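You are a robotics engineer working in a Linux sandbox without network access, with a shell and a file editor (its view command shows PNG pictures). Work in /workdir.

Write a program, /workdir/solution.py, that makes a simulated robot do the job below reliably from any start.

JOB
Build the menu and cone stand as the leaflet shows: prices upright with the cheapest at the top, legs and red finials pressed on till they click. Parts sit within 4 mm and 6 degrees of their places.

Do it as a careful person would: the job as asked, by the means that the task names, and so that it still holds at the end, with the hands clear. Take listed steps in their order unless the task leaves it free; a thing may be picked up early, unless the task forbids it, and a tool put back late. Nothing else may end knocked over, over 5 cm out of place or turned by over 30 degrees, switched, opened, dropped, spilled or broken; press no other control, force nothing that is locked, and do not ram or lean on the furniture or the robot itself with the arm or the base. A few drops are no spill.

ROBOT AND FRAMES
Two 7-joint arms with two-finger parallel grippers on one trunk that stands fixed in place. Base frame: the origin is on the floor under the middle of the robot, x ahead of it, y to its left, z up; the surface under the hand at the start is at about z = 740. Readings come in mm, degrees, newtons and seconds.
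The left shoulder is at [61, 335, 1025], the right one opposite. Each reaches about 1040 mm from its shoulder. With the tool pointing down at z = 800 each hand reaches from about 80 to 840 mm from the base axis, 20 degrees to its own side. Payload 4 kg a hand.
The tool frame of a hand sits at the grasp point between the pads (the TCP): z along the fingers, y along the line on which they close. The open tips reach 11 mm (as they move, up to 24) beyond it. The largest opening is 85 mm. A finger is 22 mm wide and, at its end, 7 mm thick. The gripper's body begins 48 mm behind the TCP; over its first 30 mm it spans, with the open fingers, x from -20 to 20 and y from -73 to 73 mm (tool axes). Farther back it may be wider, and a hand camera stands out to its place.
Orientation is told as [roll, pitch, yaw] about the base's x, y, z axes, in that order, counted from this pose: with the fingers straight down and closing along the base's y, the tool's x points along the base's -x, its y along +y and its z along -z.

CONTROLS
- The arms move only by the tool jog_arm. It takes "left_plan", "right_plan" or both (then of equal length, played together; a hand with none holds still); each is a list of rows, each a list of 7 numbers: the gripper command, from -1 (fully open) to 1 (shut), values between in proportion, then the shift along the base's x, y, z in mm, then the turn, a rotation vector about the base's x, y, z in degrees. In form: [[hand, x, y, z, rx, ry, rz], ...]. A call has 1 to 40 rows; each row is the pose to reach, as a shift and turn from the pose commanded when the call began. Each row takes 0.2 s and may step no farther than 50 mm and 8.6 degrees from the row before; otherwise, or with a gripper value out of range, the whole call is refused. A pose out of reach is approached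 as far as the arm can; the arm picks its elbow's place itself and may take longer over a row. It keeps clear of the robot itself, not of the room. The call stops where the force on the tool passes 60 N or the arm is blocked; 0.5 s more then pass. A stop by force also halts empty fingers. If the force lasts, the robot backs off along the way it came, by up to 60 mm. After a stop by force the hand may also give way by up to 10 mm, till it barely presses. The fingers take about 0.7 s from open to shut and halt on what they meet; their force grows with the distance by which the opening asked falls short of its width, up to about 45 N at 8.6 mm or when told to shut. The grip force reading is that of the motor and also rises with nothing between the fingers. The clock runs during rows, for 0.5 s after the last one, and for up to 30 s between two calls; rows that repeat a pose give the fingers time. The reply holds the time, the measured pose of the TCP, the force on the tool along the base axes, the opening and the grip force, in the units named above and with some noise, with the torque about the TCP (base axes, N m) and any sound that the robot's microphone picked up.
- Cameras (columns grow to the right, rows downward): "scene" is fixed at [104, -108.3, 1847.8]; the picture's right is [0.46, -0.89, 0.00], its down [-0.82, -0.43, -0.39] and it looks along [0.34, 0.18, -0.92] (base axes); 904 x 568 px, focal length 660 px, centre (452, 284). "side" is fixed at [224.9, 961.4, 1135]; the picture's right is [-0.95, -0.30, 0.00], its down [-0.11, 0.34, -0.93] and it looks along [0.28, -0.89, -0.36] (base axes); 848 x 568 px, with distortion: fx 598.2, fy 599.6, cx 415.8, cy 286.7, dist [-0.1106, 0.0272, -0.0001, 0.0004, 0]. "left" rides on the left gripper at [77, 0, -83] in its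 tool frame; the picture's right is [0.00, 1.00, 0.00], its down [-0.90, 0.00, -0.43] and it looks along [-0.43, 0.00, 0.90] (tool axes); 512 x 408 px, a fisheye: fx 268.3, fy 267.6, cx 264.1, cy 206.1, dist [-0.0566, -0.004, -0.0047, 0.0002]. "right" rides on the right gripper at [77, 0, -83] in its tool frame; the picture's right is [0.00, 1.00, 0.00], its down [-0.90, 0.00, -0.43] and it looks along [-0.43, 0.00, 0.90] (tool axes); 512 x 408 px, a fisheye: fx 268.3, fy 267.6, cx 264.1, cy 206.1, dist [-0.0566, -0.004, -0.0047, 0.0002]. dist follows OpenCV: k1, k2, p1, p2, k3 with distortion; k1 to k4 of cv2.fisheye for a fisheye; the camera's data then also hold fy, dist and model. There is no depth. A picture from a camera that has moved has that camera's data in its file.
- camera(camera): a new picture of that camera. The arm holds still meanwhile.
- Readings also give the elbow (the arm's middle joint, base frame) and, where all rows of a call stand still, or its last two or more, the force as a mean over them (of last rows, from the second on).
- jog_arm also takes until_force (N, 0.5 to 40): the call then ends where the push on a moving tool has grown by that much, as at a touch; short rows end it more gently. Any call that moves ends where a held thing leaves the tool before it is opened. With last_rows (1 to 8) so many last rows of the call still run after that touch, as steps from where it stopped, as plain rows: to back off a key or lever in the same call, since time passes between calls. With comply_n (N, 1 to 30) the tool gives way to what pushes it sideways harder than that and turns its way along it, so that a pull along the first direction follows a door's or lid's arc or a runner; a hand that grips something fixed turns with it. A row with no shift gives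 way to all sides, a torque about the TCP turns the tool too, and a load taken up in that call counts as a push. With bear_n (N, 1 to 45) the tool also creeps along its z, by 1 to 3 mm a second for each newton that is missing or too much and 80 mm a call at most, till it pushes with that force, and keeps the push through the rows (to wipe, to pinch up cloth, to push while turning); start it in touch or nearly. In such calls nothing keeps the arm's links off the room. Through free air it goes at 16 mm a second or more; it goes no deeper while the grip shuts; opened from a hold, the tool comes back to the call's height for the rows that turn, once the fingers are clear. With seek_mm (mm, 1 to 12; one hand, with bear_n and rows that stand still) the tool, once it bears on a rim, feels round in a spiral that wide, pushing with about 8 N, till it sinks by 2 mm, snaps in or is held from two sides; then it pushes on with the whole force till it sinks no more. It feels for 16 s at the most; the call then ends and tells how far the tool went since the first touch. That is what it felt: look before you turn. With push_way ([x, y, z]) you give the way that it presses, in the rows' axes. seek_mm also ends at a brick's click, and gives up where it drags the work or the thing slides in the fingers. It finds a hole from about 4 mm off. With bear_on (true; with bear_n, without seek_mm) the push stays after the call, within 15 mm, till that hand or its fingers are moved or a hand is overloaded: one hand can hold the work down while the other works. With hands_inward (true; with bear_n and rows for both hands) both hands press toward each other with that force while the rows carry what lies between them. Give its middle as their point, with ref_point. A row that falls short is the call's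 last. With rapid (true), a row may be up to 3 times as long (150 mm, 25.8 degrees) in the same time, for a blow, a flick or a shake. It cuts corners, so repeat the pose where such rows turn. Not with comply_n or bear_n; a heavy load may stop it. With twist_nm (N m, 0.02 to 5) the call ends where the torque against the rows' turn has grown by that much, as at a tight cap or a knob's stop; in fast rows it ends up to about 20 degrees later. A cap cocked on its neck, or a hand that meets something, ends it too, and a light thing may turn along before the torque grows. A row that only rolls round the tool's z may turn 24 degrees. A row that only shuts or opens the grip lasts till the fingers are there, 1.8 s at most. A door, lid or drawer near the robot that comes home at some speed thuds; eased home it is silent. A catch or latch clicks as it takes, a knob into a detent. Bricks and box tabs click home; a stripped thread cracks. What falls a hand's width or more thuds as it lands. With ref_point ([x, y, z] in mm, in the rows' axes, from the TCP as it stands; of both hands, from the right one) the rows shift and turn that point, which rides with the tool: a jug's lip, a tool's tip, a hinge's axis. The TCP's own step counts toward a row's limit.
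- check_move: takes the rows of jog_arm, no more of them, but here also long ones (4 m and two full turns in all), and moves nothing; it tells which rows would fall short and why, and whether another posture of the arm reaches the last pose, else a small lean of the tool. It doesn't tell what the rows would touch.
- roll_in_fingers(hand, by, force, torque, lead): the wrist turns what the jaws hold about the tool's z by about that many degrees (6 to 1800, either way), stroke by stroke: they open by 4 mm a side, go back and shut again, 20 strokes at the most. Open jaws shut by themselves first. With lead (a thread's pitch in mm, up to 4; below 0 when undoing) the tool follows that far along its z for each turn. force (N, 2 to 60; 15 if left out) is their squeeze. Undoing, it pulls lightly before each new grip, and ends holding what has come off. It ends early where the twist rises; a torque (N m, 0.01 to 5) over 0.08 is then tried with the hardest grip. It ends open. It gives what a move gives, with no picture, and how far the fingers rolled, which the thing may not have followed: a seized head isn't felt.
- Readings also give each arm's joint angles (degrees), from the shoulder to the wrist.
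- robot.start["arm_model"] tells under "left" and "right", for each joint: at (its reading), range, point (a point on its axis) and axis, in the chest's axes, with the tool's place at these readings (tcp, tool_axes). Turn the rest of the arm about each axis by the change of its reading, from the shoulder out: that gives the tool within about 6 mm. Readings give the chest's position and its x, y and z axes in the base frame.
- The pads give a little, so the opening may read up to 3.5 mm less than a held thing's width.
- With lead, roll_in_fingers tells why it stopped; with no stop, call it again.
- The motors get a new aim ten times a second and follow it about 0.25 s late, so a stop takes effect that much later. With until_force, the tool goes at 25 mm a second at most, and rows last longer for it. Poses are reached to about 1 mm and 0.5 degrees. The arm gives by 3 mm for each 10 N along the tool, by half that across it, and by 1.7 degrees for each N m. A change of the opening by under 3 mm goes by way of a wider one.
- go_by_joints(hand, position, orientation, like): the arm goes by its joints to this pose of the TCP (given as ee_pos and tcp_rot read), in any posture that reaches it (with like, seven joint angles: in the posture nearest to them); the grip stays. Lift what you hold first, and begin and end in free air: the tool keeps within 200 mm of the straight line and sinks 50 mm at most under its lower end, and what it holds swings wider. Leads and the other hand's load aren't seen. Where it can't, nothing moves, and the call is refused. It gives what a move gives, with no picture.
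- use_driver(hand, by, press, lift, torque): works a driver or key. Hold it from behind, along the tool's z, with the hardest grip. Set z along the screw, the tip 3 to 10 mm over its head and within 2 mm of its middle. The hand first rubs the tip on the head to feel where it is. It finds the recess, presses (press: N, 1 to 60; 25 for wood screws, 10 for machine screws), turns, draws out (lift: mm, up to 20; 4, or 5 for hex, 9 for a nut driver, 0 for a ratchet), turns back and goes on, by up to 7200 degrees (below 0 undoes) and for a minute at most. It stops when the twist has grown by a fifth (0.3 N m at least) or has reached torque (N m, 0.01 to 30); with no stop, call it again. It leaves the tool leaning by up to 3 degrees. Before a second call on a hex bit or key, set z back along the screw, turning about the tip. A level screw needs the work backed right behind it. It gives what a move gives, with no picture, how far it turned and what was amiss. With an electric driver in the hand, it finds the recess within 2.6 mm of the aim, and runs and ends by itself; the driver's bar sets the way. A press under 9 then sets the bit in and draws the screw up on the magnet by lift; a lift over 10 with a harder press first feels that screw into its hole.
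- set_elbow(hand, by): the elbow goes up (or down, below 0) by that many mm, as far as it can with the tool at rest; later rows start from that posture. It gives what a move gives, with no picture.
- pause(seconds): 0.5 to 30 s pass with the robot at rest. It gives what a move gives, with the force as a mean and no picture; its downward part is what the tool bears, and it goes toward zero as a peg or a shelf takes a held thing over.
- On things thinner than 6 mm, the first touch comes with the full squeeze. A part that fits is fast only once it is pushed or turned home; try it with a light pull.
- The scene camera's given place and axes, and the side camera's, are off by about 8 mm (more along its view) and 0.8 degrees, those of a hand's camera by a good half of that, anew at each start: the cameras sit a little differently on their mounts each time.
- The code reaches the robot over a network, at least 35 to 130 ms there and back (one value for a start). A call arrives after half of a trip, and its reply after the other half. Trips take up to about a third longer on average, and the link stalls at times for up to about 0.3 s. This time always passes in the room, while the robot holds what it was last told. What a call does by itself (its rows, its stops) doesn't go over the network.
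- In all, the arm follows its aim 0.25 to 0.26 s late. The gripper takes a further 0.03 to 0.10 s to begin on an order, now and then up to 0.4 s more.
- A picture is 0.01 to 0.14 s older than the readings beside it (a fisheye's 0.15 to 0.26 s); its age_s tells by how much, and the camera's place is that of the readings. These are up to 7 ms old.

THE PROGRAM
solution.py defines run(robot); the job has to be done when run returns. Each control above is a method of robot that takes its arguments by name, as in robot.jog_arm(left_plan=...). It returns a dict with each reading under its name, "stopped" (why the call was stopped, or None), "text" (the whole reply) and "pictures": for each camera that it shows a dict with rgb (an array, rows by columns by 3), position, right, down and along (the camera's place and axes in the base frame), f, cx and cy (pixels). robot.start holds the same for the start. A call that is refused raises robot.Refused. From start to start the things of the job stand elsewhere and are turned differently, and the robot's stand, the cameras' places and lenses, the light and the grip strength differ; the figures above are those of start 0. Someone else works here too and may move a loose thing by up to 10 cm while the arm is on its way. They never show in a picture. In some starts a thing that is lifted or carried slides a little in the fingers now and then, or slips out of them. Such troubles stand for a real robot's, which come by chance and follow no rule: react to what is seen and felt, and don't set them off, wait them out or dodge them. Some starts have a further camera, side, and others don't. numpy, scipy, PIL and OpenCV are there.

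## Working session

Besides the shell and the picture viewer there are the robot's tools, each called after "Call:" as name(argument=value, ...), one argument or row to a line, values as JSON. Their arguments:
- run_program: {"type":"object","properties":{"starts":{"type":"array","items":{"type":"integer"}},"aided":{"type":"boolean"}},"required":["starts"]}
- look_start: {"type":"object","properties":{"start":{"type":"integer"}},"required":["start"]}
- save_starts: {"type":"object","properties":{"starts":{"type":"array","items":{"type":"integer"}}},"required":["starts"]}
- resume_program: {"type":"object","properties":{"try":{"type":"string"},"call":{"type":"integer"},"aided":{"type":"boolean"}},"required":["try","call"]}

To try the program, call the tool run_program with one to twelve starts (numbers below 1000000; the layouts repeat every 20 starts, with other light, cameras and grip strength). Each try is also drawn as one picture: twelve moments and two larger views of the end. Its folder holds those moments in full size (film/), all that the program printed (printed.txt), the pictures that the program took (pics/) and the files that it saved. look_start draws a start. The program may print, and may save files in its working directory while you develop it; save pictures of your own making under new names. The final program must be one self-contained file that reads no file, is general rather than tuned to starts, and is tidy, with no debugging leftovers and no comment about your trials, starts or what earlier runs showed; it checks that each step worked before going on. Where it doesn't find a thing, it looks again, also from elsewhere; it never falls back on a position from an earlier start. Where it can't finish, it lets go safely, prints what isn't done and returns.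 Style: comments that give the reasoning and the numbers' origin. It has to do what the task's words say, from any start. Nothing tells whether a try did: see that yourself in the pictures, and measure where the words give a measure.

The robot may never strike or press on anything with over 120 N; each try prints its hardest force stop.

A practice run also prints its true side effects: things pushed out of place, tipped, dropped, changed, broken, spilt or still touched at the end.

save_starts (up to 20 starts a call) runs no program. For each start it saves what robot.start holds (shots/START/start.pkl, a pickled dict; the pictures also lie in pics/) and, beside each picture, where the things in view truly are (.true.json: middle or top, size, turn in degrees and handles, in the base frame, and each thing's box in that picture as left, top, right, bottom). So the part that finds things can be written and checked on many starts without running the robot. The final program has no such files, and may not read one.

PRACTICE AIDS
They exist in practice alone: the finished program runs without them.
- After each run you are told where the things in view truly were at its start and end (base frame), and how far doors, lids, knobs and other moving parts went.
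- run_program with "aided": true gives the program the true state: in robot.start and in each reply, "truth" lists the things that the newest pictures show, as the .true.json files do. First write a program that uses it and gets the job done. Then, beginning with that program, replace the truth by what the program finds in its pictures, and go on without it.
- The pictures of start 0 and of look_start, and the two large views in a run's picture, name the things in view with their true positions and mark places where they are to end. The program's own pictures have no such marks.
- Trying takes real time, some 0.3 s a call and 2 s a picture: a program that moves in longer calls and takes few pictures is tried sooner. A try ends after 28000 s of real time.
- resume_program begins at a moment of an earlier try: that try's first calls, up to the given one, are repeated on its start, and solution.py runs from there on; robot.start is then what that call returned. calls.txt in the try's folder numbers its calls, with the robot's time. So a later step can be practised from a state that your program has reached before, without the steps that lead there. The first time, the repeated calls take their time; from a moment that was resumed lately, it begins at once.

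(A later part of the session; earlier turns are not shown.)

```bash
cd /workdir; cat src/80_* 
```

```text
# ======================================================================
# Keeping track of what lies where
# ======================================================================

SLAT_SHADES = ("pink", "brown", "purple", "orange", "yellow", "white")     # dearest first

# Travelling hands stay above the tallest loose part (56 mm), wherever it may have been moved.
BLANKET = Boxes.spanning((150, 1500, -1500, 1500, 700, TABLE_Z + 56))


class Bench:
    def __init__(self, robot):
        self.robot = robot
        self.arms = [Arm(robot, side) for side in ("left", "right")]
        # Big and telling things come first, as what is found is ruled out for the rest.
        self.parts = [Part(kind) for kind in ("foot", "leaflet", "top rail", "cone rail", "post", "post", "trough",
                                              "cone", "cone", "cone")]
        self.parts += [Part("slat", shade) for shade in SLAT_SHADES]
        self.parts += [Part(kind) for kind in ("leg", "leg", "finial", "finial")]
        self.foot, self.leaflet = self.parts[:2]
        self.table = None       # the cloth's outline
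        self.dice = np.random.default_rng(0)

    def things(self, *without):
        return Boxes.union(part.boxes for part in self.parts if part not in without)

    @property
    def stand(self):
        return Boxes.union(part.boxes for part in self.parts if part.seat is not None)

    def room(self, arm):
        """All that the arm and its load have to keep clear of on their ways."""
        # While the leaflet or the stand has yet to be found, it could be anywhere, up to 270 mm tall.
        lost = self.leaflet.T is None or self.foot.T is None
        unknown = [Boxes.spanning((250, 1300, -900, 900, 700, 1010))] if lost else []
        return Boxes.union([FIXTURES, BLANKET, self.things(arm.load), *unknown]
                           + [other.boxes for other in self.arms if other is not arm])

    def park(self, arm):
        """High up and out to its own side, where the other arm never needs to go."""
        outward = 1 if arm.side == "left" else -1
        T = pose((330, 520 * outward, 1080), turn([0, 0, 180 + 35 * outward]) @ TOOL_DOWN)
        if gap(arm.T, T)[0] > 20:
            arm.mind_elbow()
            arm.travel(T, self.room(arm))

    def clear_for(self, arm):
        for other in self.arms:
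            if other is not arm:
                self.park(other)

    # -- looking over the table -------------------------------------------

    def survey(self):
        """Six pictures a hand from 440 mm, at wrist turns far enough apart to calibrate its camera."""
        views = []
        for arm, outward in zip(self.arms[::-1], (-1, 1)):
            self.clear_for(arm)
            arm.mind_elbow()
            arm.asked = 85
            for x, y, yaw, slant in ((500, 330, -70, -10), (380, 330, -110, 0), (660, 380, 180, 0),
                                     (680, 100, 180, 10), (380, 80, 120, 0), (560, 40, 80, -10)):
                tools, _ = arm.vantages(np.array([x, y * outward, TABLE_Z]), 440, self.room(arm),
                                        [yaw * outward], [slant])
                try:
                    arm.travel(tools[0], self.room(arm))
                except Setback:
                    continue
                views.append(arm.picture())
        return views

    def take_stock(self, views):
        top = TopView(views)
        mounts = [arm.mount for arm in self.arms]
        # The foot gives a first calibration. Only with that do its sockets and pegs clearly tell its front from its back.
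        for number, part in enumerate([self.foot] + self.parts):
            T, mark = search(part, top, self.things(part), RESTS[part.kind][:1])
            part.T = T if mark > 0.1 or number == 0 else None
            if part is self.foot and part.T is not None:
                self.refit([part], views, 5, mounts)
        self.refit([part for part in self.parts if part.T is not None and part is not self.leaflet], views, 2.5, mounts)
        cloth = cv2.morphologyEx(np.uint8(top.plane(0)[0][..., 0] > 128), cv2.MORPH_OPEN, np.ones((5, 5), np.uint8))
        self.table = cv2.convexHull(np.float32(top.grid[cloth > 0]))[:, 0]

    def refit(self, parts, views, blur, mounts=()):
        guesses = [on_table(part, part.T, self.things(part)) for part in parts]
        fit(guesses, views, blur, mounts)
        for part, guess in zip(parts, guesses):
            part.T = guess.T

    def look_at(self, place, points, normals, distance, slants):
        """Four pictures by the nearer hand that show, from several sides, the faces through these points around a place."""
        arm = self.arms[int(place[1] < 0)]
        self.clear_for(arm)
        arm.asked = 85
        tools, cost = arm.vantages(place, distance, self.room(arm), range(0, 360, 30), slants, 14)
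        cost += self.dice.random(len(cost))
        eyes = (tools @ CAMERA)[:, :3, 3]
        things = self.things()
        seen = np.array([~Boxes.union([things, finger_boxes(85).at(tool)]).hide(points, eye)
                         * (2 * (unit(eye - points) * normals).sum(1)).clip(0, 1) for tool, eye in zip(tools, eyes)])
        wanted, views = np.ones(len(points)), []
        for _ in range(8):
            i = (cost - 12 * (seen @ wanted) / wanted.sum()).argmin()
            if len(views) == 4 or np.isinf(cost[i]):
                break
            cost += 3 * np.exp(-(np.linalg.norm(eyes - eyes[i], axis=1) / (0.45 * distance)) ** 2)
            cost[i] = np.inf
            try:
                arm.travel(tools[i], self.room(arm))
            except Setback:
                continue
            views.append(arm.picture())
            wanted *= 1 - 0.5 * seen[i]
        return views

    def look_around(self, place, distance, radius, slants):
        around = [share * radius * level(yaw) + height * UP for share in (0.3, 0.65, 1)
                  for yaw in range(0, 360, 30) for height in (8, 45)]
        return self.look_at(place, place + around, UP, distance, slants)

    def look_at_sides(self, part, T):
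        """From 240 mm, at the long sides of a post or slat at T."""
        middle, axis = middle_of(part.shape, T), long_axis(part.kind)
        sides = [(1, 0, 0), (-1, 0, 0), (0, 1, 0), (0, -1, 0)] if part.kind == "post" else [(0, 1, 0), (0, -1, 0)]
        normals = np.repeat(sides, 5, 0) @ T[:3, :3].T
        along = np.tile(np.linspace(-60, 60, 5), len(sides))[:, None] * (T[:3, :3] @ axis)
        return self.look_at(middle, middle + along + 16 * normals, normals, 240, (-50, -35, -20, 20, 35, 50))

    def traces(self, part, views):
        return Traces(part, views, [other for other in self.parts if other is not part and other.T is not None], self.table)

    def review(self, place, views):
        """Find anew the loose parts around a place, as a falling one may have knocked them aside."""
        disturbed = {}
        for part in self.parts[2:]:
            if part.T is not None and part.seat is None and part.boxes.clearance(np.r_[place, 0][None], 200)[0] < 150:
                near = nearest_views(views, part.middle, 2)
                guess = on_table(part, part.T, self.things(part))
                fit([guess], near, 3)
                if is_shown(part, guess, near):
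                    part.T = guess.T
                elif guess.count > 30:
                    disturbed[part] = part.T
                    part.lose()
        for part, before in disturbed.items():
            traces = self.traces(part, views)
            rough = traces.best(part.missed, 110, self.dice)
            part.T = None if rough is None else settle(part, rough, traces, self.things(part), (), self.dice)
            note("disturbed", part.name, middle_of(part.shape, before), None if part.T is None else part.middle)  # dev
            # It keeps its mark for a closer look when its turn comes; till then it has to be kept clear of.
            part.T = before if part.T is None else part.T

    def look_for(self, part, seats=()):
        """Around where the part went missing, else over the whole table; then from close by, for how it lies."""
        missed = part.missed if part.T is None else part.middle
        part.T = part.missed = None
        views, visited = [], []
        # A brown slat against the brown foot leaves no trace, but from close by its lettering can be read.
        for seat in seats if part.kind == "slat" and missed is not None else ():
            if math.dist(missed[:2], seat[:2, 3]) < 120:
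                views += self.look_at_sides(part, seat)
                note("seat", legibility(part, seat, views, self.things(part)) * 10, likeness(part, seat, views, self.things(part)))  # dev
                if (legibility(part, seat, views, self.things(part)).max() > 0.35
                        and likeness(part, seat, views, self.things(part)) > 0.3):
                    part.T = seat
                    return self.find_top(part, views)
        searches = [] if missed is None else [(missed, 260)]
        for centre, radius in searches + [(np.r_[self.table.mean(0), TABLE_Z], 750)]:
            views += self.look_around(centre, 370, 180, (-30, -15, 0, 15, 30)) if centre is missed else self.survey()
            for _ in range(2):
                rough = self.traces(part, views).best(centre, radius, self.dice)
                if rough is None or any(math.dist(middle_of(part.shape, rough), place) < 40 for place in visited):
                    break
                place = middle_of(part.shape, rough)
                visited.append(place)
                views += self.look_around(place, 240, np.ptp(part.shape.skin, axis=0).max() / 2, (-42, -28, 0, 28, 42))
                self.review(place, views)
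                traces = self.traces(part, views)
                rough = traces.best(place, 120, self.dice)
                part.T = None if rough is None else settle(part, rough, traces, self.things(part), seats, self.dice)
                note("look for", part.name, radius, place, None if part.T is None else (part.middle, part.T[2, :3]))  # dev
                if part.T is not None:
                    return self.find_top(part, nearest_views(views, part.middle, 6))
        part.missed = visited[0] if visited else missed
        raise Missing(f"the {part.name} is nowhere to be seen")

    def find_top(self, part, views):
        """Edges don't tell how a post, a slat or a finial has rolled; the groove, the lettering and the hole do."""
        middle = part.middle
        if part.kind == "post":
            marks = groove_marks(part.T, views, self.things(part))
            if marks.max() < 0.1:
                marks = groove_marks(part.T, views + self.look_at_sides(part, part.T), self.things(part))
            note("groove", marks * 10)  # dev
            part.T = part.T @ yawed((0, 0, 0), 90 * marks.argmax())
        if part.kind == "slat":
            upright, flipped = legibility(part, part.T, views, self.things(part))
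            note("text", round(upright, 2), round(flipped, 2))  # dev
            # A standing slat is most likely still upright, so it takes a clear reading to say otherwise.
            if (upright - flipped) * np.sign(part.T[2, 2] + 0.5) < -0.1 * abs(part.T[2, 2]):
                part.T = turned(part.T, 180 * part.T[:3, 1], middle)
        if part.kind == "finial":
            hole = hole_direction(middle, views, self.things(part))
            tilt = angle_between(hole, -UP)
            note("hole", round(tilt), round(heading(hole)))  # dev
            # Tilted by less than 30 degrees it would have dropped back onto its ring.
            T = pose(axes=turn(heading(-hole) * UP) @ turn(tilt * (tilt > 30) * Y))
            part.T = shifted(T, middle - middle_of(part.shape, T))

    def look_for_foot(self):
        """It has been moved with all that stands on it, though hardly turned right round."""
        before = self.foot.T
        self.foot.lose()
        self.place_stand()
        try:
            self.look_for(self.foot)
        finally:
            if self.foot.T is None:
                self.foot.T = before
            elif before is not None and self.foot.T[:3, 0] @ before[:3, 0] < 0:
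                self.foot.T = self.foot.T @ yawed((0, 0, 0), 180)
            self.place_stand()

    def place_stand(self):
        for part in self.parts:
            if part.seat is not None:
                part.T = None if self.foot.T is None else self.foot.T @ part.seat

    def confirm(self, part, view):
        """Fit a loose part to a close picture; if that doesn't show it there, it has been moved."""
        # End for end, a lying post fits along its sides as well, but its ends are only half as firm.
        flips = (0, 180) if part.kind == "post" and abs(part.T[2, 2]) < 0.3 else (0,)
        for blur in (3, 8):
            guesses = [on_table(part, turned(part.T, flip * UP, part.middle), self.things(part)) for flip in flips]
            fit(guesses, [view], blur)
            guess = guesses[guesses[-1].firmness > max(guesses[0].firmness + 0.2, 0.5)]
            if is_shown(part, guess, [view]):
                part.T = guess.T
                if guess is not guesses[0]:
                    raise Setback(f"the {part.name} lies the other way round")
                return
        note("unsure", guess.change, guess.firmness, guess.support)  # dev
        part.lose()
        raise Setback(f"the {part.name} is not where it was")

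    # -- close measuring --------------------------------------------------

    def measure_hold(self, arm, view, pushed=False):
        """Flat pads centre and square a part; along them it can slide, and it can swing about them.

        One picture tells a part's distance only to about 10 mm. So the part is taken to be
        where it was grasped unless the picture rules that out and shows it well elsewhere:
        lower down, or after a push also higher up.
        """
        part = arm.load
        pads = arm.T @ pose((0, 0, tip_reach(arm.opening) - 8))
        before = arm.T @ arm.taken
        guess = Guess(part.shape, before, pads, [0.7, 0.6, 0.4, 0.3, 0.5, 0.4])
        fit([guess], [view], 3)
        if guess.firmness < 0.36:
            note("hold unsure", round(guess.firmness, 2), round(guess.support, 2))  # dev
            bar = max(0.38, 2.2 * guess.firmness * guess.support)
            down = -arm.T[2, :3] * [1, 0, 1]
            for drop, swing in itertools.product((3, 8, 13, -4, -10) if pushed else (3, 8, 13), (-8, 0, 8)):
                other = Guess(part.shape, pads @ pose(drop * down, turn(swing * Y)) @ inverse(pads) @ before,
                              pads, [2.5, 0.6, 2.5, 0.3, 3, 0.4])
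                fit([other], [view], 5)
                sunk = (middle_of(part.shape, other.T) - middle_of(part.shape, before)) @ arm.T[:3, 2]
                if other.firmness * other.support > bar and (pushed or sunk > 2):
                    guess, bar = other, other.firmness * other.support
                    arm.taken, arm.slid = inverse(arm.T) @ guess.T, True
            note("slid", inverse(pads) @ guess.T @ inverse(before) @ pads[:, 3], round(gap(guess.T, before)[1]), round(guess.firmness, 2), round(guess.support, 2))  # dev
        arm.hold = inverse(arm.T) @ guess.T
        part.T = guess.T
        view.hand = Boxes.union([view.hand, part.boxes.grown(0.5)])

    def measure_stand(self, arm, views, parts):
        """Find the foot anew, and on it these parts, which have a little play in their seats."""
        foot = on_table(self.foot, self.foot.T, self.things(self.foot, arm.load), 1.5, 0.5)
        fit([foot], views, 3)
        if foot.count > 40 and foot.firmness < 0.2 and foot.support < 0.33:
            self.foot.missed = self.foot.T[:3, 3]
            raise Setback("the foot is not where it was")
        self.foot.T = foot.T
        self.place_stand()
        guesses = [Guess(part.shape, part.T, part.T, [0.7, 0.7, 0.4, 0.4, 0.4, 1.5], self.things(part, arm.load))
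                   for part in parts]
        if guesses:
            fit(guesses, views, 3)
        for part, guess in zip(parts, guesses):
            part.T = guess.T
        return [foot] + guesses  # dev

    def check_seated(self, part, view):
        """Seen from above in its seat, a part may show its edges well or its shades, but seldom both."""
        guess = Guess(part.shape, part.T, part.T, [1.5, 1.5, 1.5, 1, 1, 1], self.things(part))
        fit([guess], [view], 4)
        alike = likeness(part, guess.T, [view], guess.others)
        note("check", guess.change, round(guess.firmness, 2), round(guess.support, 2), round(alike, 2))  # dev
        if alike < (0.12 if guess.sure else 0.5):
            part.lose()
            raise Setback(f"the {part.name} is not seen in its seat")
        if part.kind == "post":     # its tenon also fits back to front
            front, _, back, _ = groove_marks(part.T, [view], guess.others)
            note("groove", round(front, 2), round(back, 2))  # dev
            if back > front + 0.15:
                part.seat, part.step = part.seat @ yawed((0, 0, 0), 180), None
                self.place_stand()
                raise Setback("the post's groove faces the other way")
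```

```bash
cd /workdir; cat src/90_* 
```

```text
# ======================================================================
# The job
# ======================================================================

# seat: the part's pose in the foot's frame. entry: how far above it the part first meets a rim.
Step = collections.namedtuple("Step", "name seat entry")

CONE_TIP = 33.5         # a cone stands on the trough's floor


def leaflet_steps():
    """The leaflet's panels 2 to 10, each as the steps that it leaves in free order."""
    shoulder = FOOT_TOP + POST_TOP
    rail = FOOT_TOP + LEG_TOP + 1
    panels = [[Step("post", yawed((s * SOCKET_X, SOCKET_Y, FOOT_TOP), 90 + 90 * s), TENON) for s in (-1, 1)]]
    for i, shade in enumerate(SLAT_SHADES):
        height = FOOT_TOP + GROOVE_END + i * SLAT_HEIGHT
        panels.append([Step(f"{shade} slat", pose((0, SOCKET_Y, height)), shoulder - height)])
    return panels + [
        [Step("top rail", pose((0, SOCKET_Y, shoulder)), PIN)],
        [Step("finial", pose((s * SOCKET_X, SOCKET_Y, shoulder + RAIL_HEIGHT + 1)), PIN - RAIL_HEIGHT - 1) for s in (-1, 1)],
        [Step("leg", pose((s * PEG_X, PEG_Y, FOOT_TOP + 0.5)), PEG) for s in (-1, 1)],
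        [Step("trough", pose((0, PEG_Y, FOOT_TOP - RECESS_DEPTH)), RECESS_DEPTH)],
        [Step("cone rail", pose((0, PEG_Y, rail)), LEG_PIN)],
        # The middle cone goes first, as the fingers would not fit between the outer two.
        [Step("cone", pose((0, PEG_Y, CONE_TIP)), rail + 15 - CONE_TIP)],
        [Step("cone", pose((s * CONE_HOLE_X, PEG_Y, CONE_TIP)), rail + 15 - CONE_TIP) for s in (-1, 1)]]


# The parts that a kind is put onto, where that is not the foot.
SUPPORTS = {"slat": "post", "top rail": "post", "finial": "post", "cone rail": "leg", "cone": "cone rail"}

# The points of a part that have to find their way in.
TIPS = {"post": [(0, 0, -TENON)], "slat": [(-96, 0, 0), (96, 0, 0)], "top rail": [(-105, 0, 0), (105, 0, 0)],
        "cone rail": [(-116, 0, 0), (116, 0, 0)], "trough": [(-90, 0, 0), (90, 0, 0)]}

CLICKING = ("leg", "finial")

Errand = collections.namedtuple("Errand", "cost action arguments")


class Builder(Bench):
    stubborn = 0        # joints that have come apart and would not click on again

    # -- planning ---------------------------------------------------------

    def spots_for(self, part, rests, count):
        """Poses at which the part could lie on the cloth, 35 mm clear of its edge and of all else."""
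        others = Boxes.union([TRUNK, self.things(part)])
        rests = itertools.cycle(shifted(rest, -middle_of(part.shape, rest) * [1, 1, 0]) for rest in rests)
        spots = []
        for (x, y, yaw), rest in zip(self.dice.uniform((280, -480, 0), (720, 480, 360), (30 * count, 3)), rests):
            T = yawed((x, y, TABLE_Z), yaw) @ rest
            skin = carry(T, part.shape.skin)
            if (len(spots) < count and others.clearance(np.c_[skin, np.zeros(len(skin))], 36).min() > 35
                    and on_cloth(self.table, skin, 35).all()):
                spots.append(T)
        return spots

    def relays(self, part, step, room, rests, dead_end=np.inf):
        """First moves of the easiest pairs of moves, with a new grasp between them.

        `dead_end` is the cost put on a spot from which no second move leads home.
        """
        end = self.foot.T @ step.seat
        spots = self.spots_for(part, rests, 150)
        if part.kind == "post":     # stood in its socket back to front, a post can be taken from above
            spots.append(end @ yawed((0, 0, 0), 180))
        if not spots:
            return []
        starts = stances(part.kind, part.T, taking=True)
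        second = link_costs(self.arms, part.kind, stances(part.kind, end, setting=True), step.entry + 10, spots, room)
        second = np.minimum(second, dead_end)
        i = (second + link_costs(self.arms, part.kind, starts, CLOSE, spots, room)).argmin()
        # Each further grasp is a chance for a mishap, so it has to be well worth it.
        return [Errand(move.cost + second[i] + 2 + 3 * part.relays, self.relay, (part, move))
                for move in moves_between(self.arms, part.kind, starts, stances(part.kind, spots[i]), CLOSE, room)
                if np.isfinite(second[i])]

    def rescues(self, part, step, room):
        """For a part that has fallen awkwardly: a change of hands, a relay in another rest, or else a drag."""
        if part.kind in ("slat", "top rail") and part.T[2, 2] < 0.7:
            starts = stances(part.kind, part.T, taking=True)
            errands = [Errand(meeting.cost, self.hand_over, (part, meeting)) for pair in (self.arms, self.arms[::-1])
                       for meeting in meetings(*pair, part.kind, starts, room, self.dice)]
        else:
            errands = self.relays(part, step, room, RESTS[part.kind], 30)
        return errands or [Errand(move.cost + 50, self.drag, (part, move))
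                           for move in drags(self.arms, part, self.things(part), self.table)]

    def choose(self, steps, whim):
        """The easiest errand toward one of these steps; with some whim, now and then another one."""
        pairs = [(part, step, Boxes.union([FIXTURES, self.things(part)])) for step in steps for part in self.parts
                 if part.name == step.name and part.step is None]
        errands = [Errand(move.cost, self.install, (part, move, step))
                   for part, step, room in pairs for move in moves_between(
            self.arms, part.kind, stances(part.kind, part.T, taking=True),
            stances(part.kind, self.foot.T @ step.seat, setting=True), step.entry + 10, room)]
        if all(errand.cost > 2.5 for errand in errands):
            errands += [errand for part, step, room in pairs
                        for errand in self.relays(part, step, room, RESTS[part.kind][:1])]
        errands = errands or [errand for pair in pairs for errand in self.rescues(*pair)]
        if not errands:
            raise Setback(f"no hand can bring the {steps[0].name} to its place")
        return min(errands, key=lambda errand: errand.cost + whim * self.dice.random())

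    # -- taking and putting down --------------------------------------------

    def grip(self, arm, part, grasp):
        # Card is held with about 20 N, all else with the whole force.
        arm.set_fingers(grasp.width - 8 if part.kind == "cone" else 0)
        if abs(arm.opening - grasp.width) > 5:
            return False
        # The pads have centred and squared the part; along them it lies where it was seen.
        seen, meant = inverse(arm.T) @ part.T, inverse(grasp.tool)
        swing = turn_of(seen[:3, :3] @ meant[:3, :3].T)[1]
        contact = carry(grasp.tool, (0, 0, 14))
        hold = turned(meant, swing * Y, 14 * Z)
        arm.hold = arm.taken = shifted(hold, (carry(seen, contact) - carry(hold, contact)) * [1, 0, 1])
        arm.load, arm.slid, arm.gripped, part.seat = part, False, arm.opening, None
        return True

    def take(self, part, move):
        arm, grasp = move.arm, move.grasp
        self.clear_for(arm)
        part.T = move.start.T

        def tool_at(height):
            return shifted(part.T @ move.start.tilt @ grasp.tool, height * UP)

        arm.asked = opening = opening_for(tool_at(0), grasp.width, self.things(part))
        arm.travel(arm.hover(tool_at(CLOSE), HOVER, self.room(arm)), self.room(arm), [tool_at(CLOSE), tool_at(0)])
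        self.confirm(part, arm.picture())
        arm.glide(tool_at(CLOSE))
        self.confirm(part, arm.picture())
        arm.align(tool_at(CLOSE - 5), [(0, 0, 20)], 1.2)
        if arm.lower(arm.T[2, 3] - tool_at(0)[2, 3], 6) or not self.grip(arm, part, grasp):
            part.lose()
            self.let_go(arm, CLOSE, opening)
            raise Setback(f"the fingers missed the {part.name}")
        arm.withdraw(CLOSE, HOVER, self.room(arm))
        self.measure_hold(arm, arm.picture())

    def let_go(self, arm, rise, opening=None):
        opening = opening or opening_for(arm.T, arm.gripped, self.things(arm.load))
        arm.load = None
        arm.set_fingers(opening)
        arm.withdraw(rise, HOVER, self.room(arm))

    def put_down(self, arm, end):
        """On the table, to be grasped anew."""
        part = arm.load
        T = end @ inverse(arm.hold)
        arm.travel(arm.hover(shifted(T, CLOSE * UP), HOVER, self.room(arm)), self.room(arm), [shifted(T, CLOSE * UP), T])
        self.measure_hold(arm, arm.picture())
        arm.glide(shifted(end, 25 * UP) @ inverse(arm.hold))
        arm.lower(25 if part.kind == "cone" else 36, 3)
        self.let_go(arm, CLOSE)
        part.T = end
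        self.confirm(part, arm.picture())

    def relay(self, part, move):
        self.take(part, move)
        part.relays += 1
        if move.end.T[2, 3] > TABLE_Z + FOOT_TOP - 1 and part.kind == "post":
            self.fit_in(move.arm, move.end, TENON)
        else:
            self.put_down(move.arm, move.end.T)

    def touch(self, arm, tool, force, then=()):
        """Come down with shut fingers till they push with that force; returns whether they met anything."""
        self.clear_for(arm)
        arm.asked = 0
        arm.travel(arm.hover(shifted(tool, CLOSE * UP), HOVER, self.room(arm)), self.room(arm), [tool, *then])
        arm.align(shifted(tool, 7 * UP), [(0, 0, 20)], 1.2)
        return arm.lower(28, force)

    def drag(self, part, move):
        """The fingertips press on the part with 6 N; their rubber holds better than what it lies on."""
        arm, tool = move.arm, move.grasp.tool
        if self.touch(arm, tool, 3, [move.end.T @ tool]):
            arm.jog(paced([arm.T, move.end.T @ arm.T], 4, 4), bear_n=6, push_way=[0, 0, -1])
        part.lose()
        arm.withdraw(CLOSE, HOVER, self.room(arm))

    def hand_over(self, part, meeting):
        giver, taker, grasp = meeting.move.arm, meeting.taker, meeting.grasp
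        self.take(part, meeting.move)
        giver.travel(meeting.T @ inverse(giver.hold), self.room(giver))
        self.measure_hold(giver, giver.picture())
        taker.asked = spread_for(grasp.width)
        T = part.T
        taker.travel(backed(T @ grasp.tool, CLOSE + HOVER), self.room(taker), [backed(T @ grasp.tool, CLOSE)])
        for distance in (CLOSE, CLOSE - 5):
            # The two arms disagree by a millimetre or two, and the part may have slid in the giver's fingers.
            view = taker.picture()
            guess = Guess(part.shape, T, T @ grasp.tool, [3, 3, 1, 1, 1, 2], giver.boxes)
            fit([guess], [view], 8)
            note("meet", guess.change, round(guess.firmness, 2), round(guess.support, 2))  # dev
            T = guess.T if is_shown(part, guess, [view]) else T
            taker.glide(backed(T @ grasp.tool, distance), 15)
        met = taker.feel((T @ grasp.tool)[:3, 3] - taker.T[:3, 3], 4)
        part.T = T
        got = not met and self.grip(taker, part, grasp)
        leaving = giver if got else taker
        leaving.load = None
        leaving.set_fingers(spread_for(giver.gripped if got else grasp.width))
        leaving.glide(backed(leaving.T, CLOSE + HOVER), 20)
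        self.park(leaving)
        if not got:
            raise Setback(f"the {taker.side} hand did not get the {part.name}")

    def free_hands(self):
        for arm in self.arms:
            if arm.load is None and arm.opening < 5:        # shut on nothing after a slip
                arm.set_fingers(20)
            arm.get_clear(self.room(arm))
            if arm.load:
                self.clear_for(arm)
                self.put_down(arm, self.place_for_load(arm))

    def place_for_load(self, arm):
        """A free pose on the table: in the part's usual rest if the grasp allows that, else in another, else as held."""
        part = arm.load
        as_held = pose((0, 0, -(part.shape.skin @ part.T[2, :3]).min()), part.T[:3, :3])
        # The poses are tested a little higher up, as the part may sit deeper in the fingers than was planned.
        for rests, lift in ((RESTS[part.kind][:1], 8), (RESTS[part.kind], 8), (RESTS[part.kind] + [as_held], 24)):
            spots = [Stance(shifted(like, lift * UP), np.eye(4), gap(like, part.T)[0] / 200)
                     for spot in self.spots_for(part, rests, 100) for like in likenesses(part.kind, spot)]
            cost = efforts(arm, spots, [Grasp(inverse(arm.hold), arm.gripped, 0)], CLOSE,
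                           Boxes.union([FIXTURES, self.things(part)]))[:, 0]
            if np.isfinite(cost).any():
                return shifted(spots[cost.argmin()].T, -lift * UP)
        raise Setback(f"there is no room to put the {part.name} down")

    # -- fitting parts in -----------------------------------------------------

    def supports(self, part, seat):
        found = [other for other in self.parts if other.kind == SUPPORTS.get(part.kind) and other.seat is not None]
        if part.kind == "finial":
            return sorted(found, key=lambda post: abs(post.seat[0, 3] - seat[0, 3]))[:1]
        return found

    def goal(self, seat, entry, supports):
        """The seat, moved as far as the supports stand off their own at the height of the entry."""
        T = self.foot.T @ seat
        if supports:
            tops = [(0, 0, seat[2, 3] + entry - part.seat[2, 3]) for part in supports]
            meant = np.array([carry(self.foot.T @ part.seat, top) for part, top in zip(supports, tops)])
            found = np.array([carry(part.T, top) for part, top in zip(supports, tops)])
            if len(supports) == 2:
                T = turned(T, (heading(found[1] - found[0]) - heading(meant[1] - meant[0])) * UP, T[:3, 3])
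            T = shifted(T, (found - meant).mean(0) * [1, 1, 0])
        return T

    def fit_in(self, arm, end, entry, step=None):
        part = arm.load
        seat = inverse(self.foot.T) @ end.T
        supports = self.supports(part, seat)
        tips = TIPS.get(part.kind, [(0, 0, 0)])
        clicks, snaps = part.kind in CLICKING, self.heard("snap")

        def tool_at(height):
            return shifted(self.goal(seat, entry, supports), height * UP) @ end.tilt @ inverse(arm.hold)

        def height():
            return (carry(part.T, tips) - carry(self.foot.T @ seat, tips))[:, 2].mean()

        def home():
            if clicks:
                return self.heard("snap") > snaps
            # The trough creeps up in the fingers, which then meet the foot first; it drops the last few mm.
            return height() < (9 if part.kind == "trough" else min(0.55 * entry, 10))

        def on_pin():
            return clicks and height() < entry - 4

        arm.travel(arm.hover(tool_at(entry + 10), HOVER - 10, self.room(arm)), self.room(arm),
                   [tool_at(entry + 10), tool_at(0)])
        for attempt in range(3):
            views = []
            for over in (12, None):
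                views.append(arm.picture())
                self.measure_hold(arm, views[-1], pushed=attempt > 0)
                guesses = self.measure_stand(arm, views, supports)
                if over:
                    arm.glide(tool_at(entry + over + 6 * arm.slid), 15)
            error = arm.align(tool_at(entry + 5 + 6 * arm.slid), carry(arm.hold, tips), 0.4)
            if part.kind == "cone":     # pushed from below, a cone would jump out of the fingers
                arm.lower(height() - 1.5, 3)
            else:
                arm.lower(height() + 8 + 6 * arm.slid, 5)
            first = height()  # dev
            if part.kind == "trough":
                # A search with a push would drive it up between the pads, so it is tried a little to each side.
                for way in [level(azimuth) for azimuth in (90, 270, 0, 180, 45, 225, 135, 315)] + [0 * UP]:
                    if 2 < height() < 7:
                        arm.align(shifted(tool_at(entry + 4), 1.8 * self.foot.T[:3, :3] @ way), carry(arm.hold, tips), 0.5)
                        arm.lower(height() + 4, 4)
            elif not home() and part.kind != "cone":
                arm.jog([arm.T] * 3, bear_n=20 if clicks else 10, seek_mm=3, push_way=[0, 0, -1])
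                if not (clicks and home()):
                    arm.lower(max(height(), 0) + 8, 6)
            if not home() and on_pin():
                arm.lower(30, 15)
                # Without a click it has slid up in the fingers: either on its pin, or stuck on top of it.
                self.measure_hold(arm, arm.picture(), pushed=True)
            note("in", home(), f"al {error:.1f} h {first:.1f} {height():.1f}", self.heard("snap"), self.heard("pop"), "stand", [f"{g.firmness:.2f}" for g in guesses], guesses[0].change[[0, 1, 5]])  # dev
            if home() or on_pin():
                break
            arm.withdraw(entry + 12 - height(), HOVER - 10, self.room(arm))
        else:
            part.missed = part.middle
            raise Setback(f"the {part.name} does not go in")
        part.seat, part.step, part.clicked = seat, step, clicks and home()
        self.place_stand()
        self.let_go(arm, min(entry + 10, 120))
        if not clicks:
            self.check_seated(part, arm.picture())

    def heard(self, sound):
        return sum(arm.sounds[sound] for arm in self.arms)

    def loose_joints(self):
        """Each snap is a joint made. Each pop is one come apart again, which a jolt or a twist can do."""
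        seated = sum(part.kind in CLICKING and part.seat is not None for part in self.parts)
        return seated - self.heard("snap") + self.heard("pop")

    def press(self, part, force):
        """Push on a leg or a finial from above. Unlike a grip, the fingertips cannot twist it off again."""
        tips = touches(self.stand, part.middle)
        cost = np.array([efforts(arm, [Stance(np.eye(4), np.eye(4), 0.0)], tips, CLOSE,
                                 Boxes.union([FIXTURES, self.things()]))[0] + [tip.cost for tip in tips]
                         + math.dist(arm.T[:3, 3], part.middle) / 300 for arm in self.arms])
        if np.isinf(cost).all():
            return
        side, i = np.unravel_index(cost.argmin(), cost.shape)
        arm = self.arms[side]
        met = self.touch(arm, tips[i].tool, force)
        note("press", part.name, force, met, arm.T[2, 3] - tips[i].tool[2, 3], self.heard("snap"), self.heard("pop"))  # dev
        arm.withdraw(CLOSE, HOVER, self.room(arm))

    def press_home(self):
        """While joints are loose, press on one after the other, beginning under the hand."""
        joints = [part for part in self.parts if part.kind in CLICKING and part.seat is not None]
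        joints.sort(key=lambda part: min(math.dist(arm.T[:3, 3], part.middle) for arm in self.arms))
        for part, force in itertools.product(joints, (15, 30)):
            if self.loose_joints() > self.stubborn:
                self.press(part, force)
        for part in joints:
            if self.loose_joints() > self.stubborn and not part.clicked:
                part.lose()
                raise Setback(f"the {part.name} does not click on")
            part.clicked = True
        self.stubborn = self.loose_joints()

    def install(self, part, move, step):
        self.take(part, move)
        self.fit_in(move.arm, move.end, step.entry, step)

    # -- the whole job --------------------------------------------------------

    def recover(self, part, steps):
        """Find a missing part. If it has dropped into an open seat that needs no press, its step is done."""
        self.look_for(part, [self.foot.T @ step.seat for step in steps])
        for step in steps if part.kind not in CLICKING else ():
            for like in likenesses(part.kind, self.foot.T @ step.seat):
                distance, angle = gap(part.T, like)
                if distance < 5 and angle < 9:
                    part.seat, part.step = inverse(self.foot.T) @ like, step

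    def advance(self, steps, whim):
        if self.table is None:
            return self.take_stock(self.survey())
        if self.leaflet.T is None:
            self.look_for(self.leaflet)
        if self.foot.T is None or self.foot.missed is not None:
            self.look_for_foot()
        for part in self.parts:
            if part.name == steps[0].name and part.step is None and (part.T is None or part.missed is not None):
                return self.recover(part, steps)
        errand = self.choose(steps, whim)
        note("==", errand.arguments[0].name, errand.action.__name__, round(errand.cost, 1))  # dev
        errand.action(*errand.arguments)

    def open_steps(self, panel):
        return [step for step in panel if all(part.step is not step for part in self.parts)]

    def complete(self, panel):
        """Work on a panel till it is done; give up after many setbacks with nothing gained."""
        setbacks = collections.Counter()
        while True:
            steps = self.open_steps(panel)
            if setbacks[len(steps)] > 7:
                return not steps
            try:
                self.free_hands()
                self.press_home()
                if not steps:
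                    return True
                self.advance(steps, 0.7 * int(setbacks[len(steps)]))
                setbacks[len(steps)] += 0.25
            except Setback as trouble:
                setbacks[len(steps)] += trouble.weight
                note("SETBACK", trouble)  # dev

    def retire(self):
        """Hands empty and away from the stand; returns whether that worked."""
        for attempt in range(4):
            try:
                for arm in self.arms:
                    if arm.load and attempt >= 2:       # no better place was found for it than straight below
                        any(arm.lower(150, 3) for _ in range(3))
                        arm.load.lose()
                        self.let_go(arm, CLOSE)
                self.free_hands()
                for arm in self.arms:
                    self.park(arm)
                return True
            except Setback:
                continue
        return False

    def build(self):
        panels = leaflet_steps()
        while panels and self.complete(panels[0]):
            panels.pop(0)
        undone = [step.name for panel in panels for step in self.open_steps(panel)]
        if self.loose_joints() > 0:
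            undone.append("a leg or finial has come loose")
        if not self.retire():
            undone.append("parking the hands")
        print("Not done: " + ", ".join(undone) if undone else "The stand is built.")


def run(robot):
    Builder(robot).build()
```

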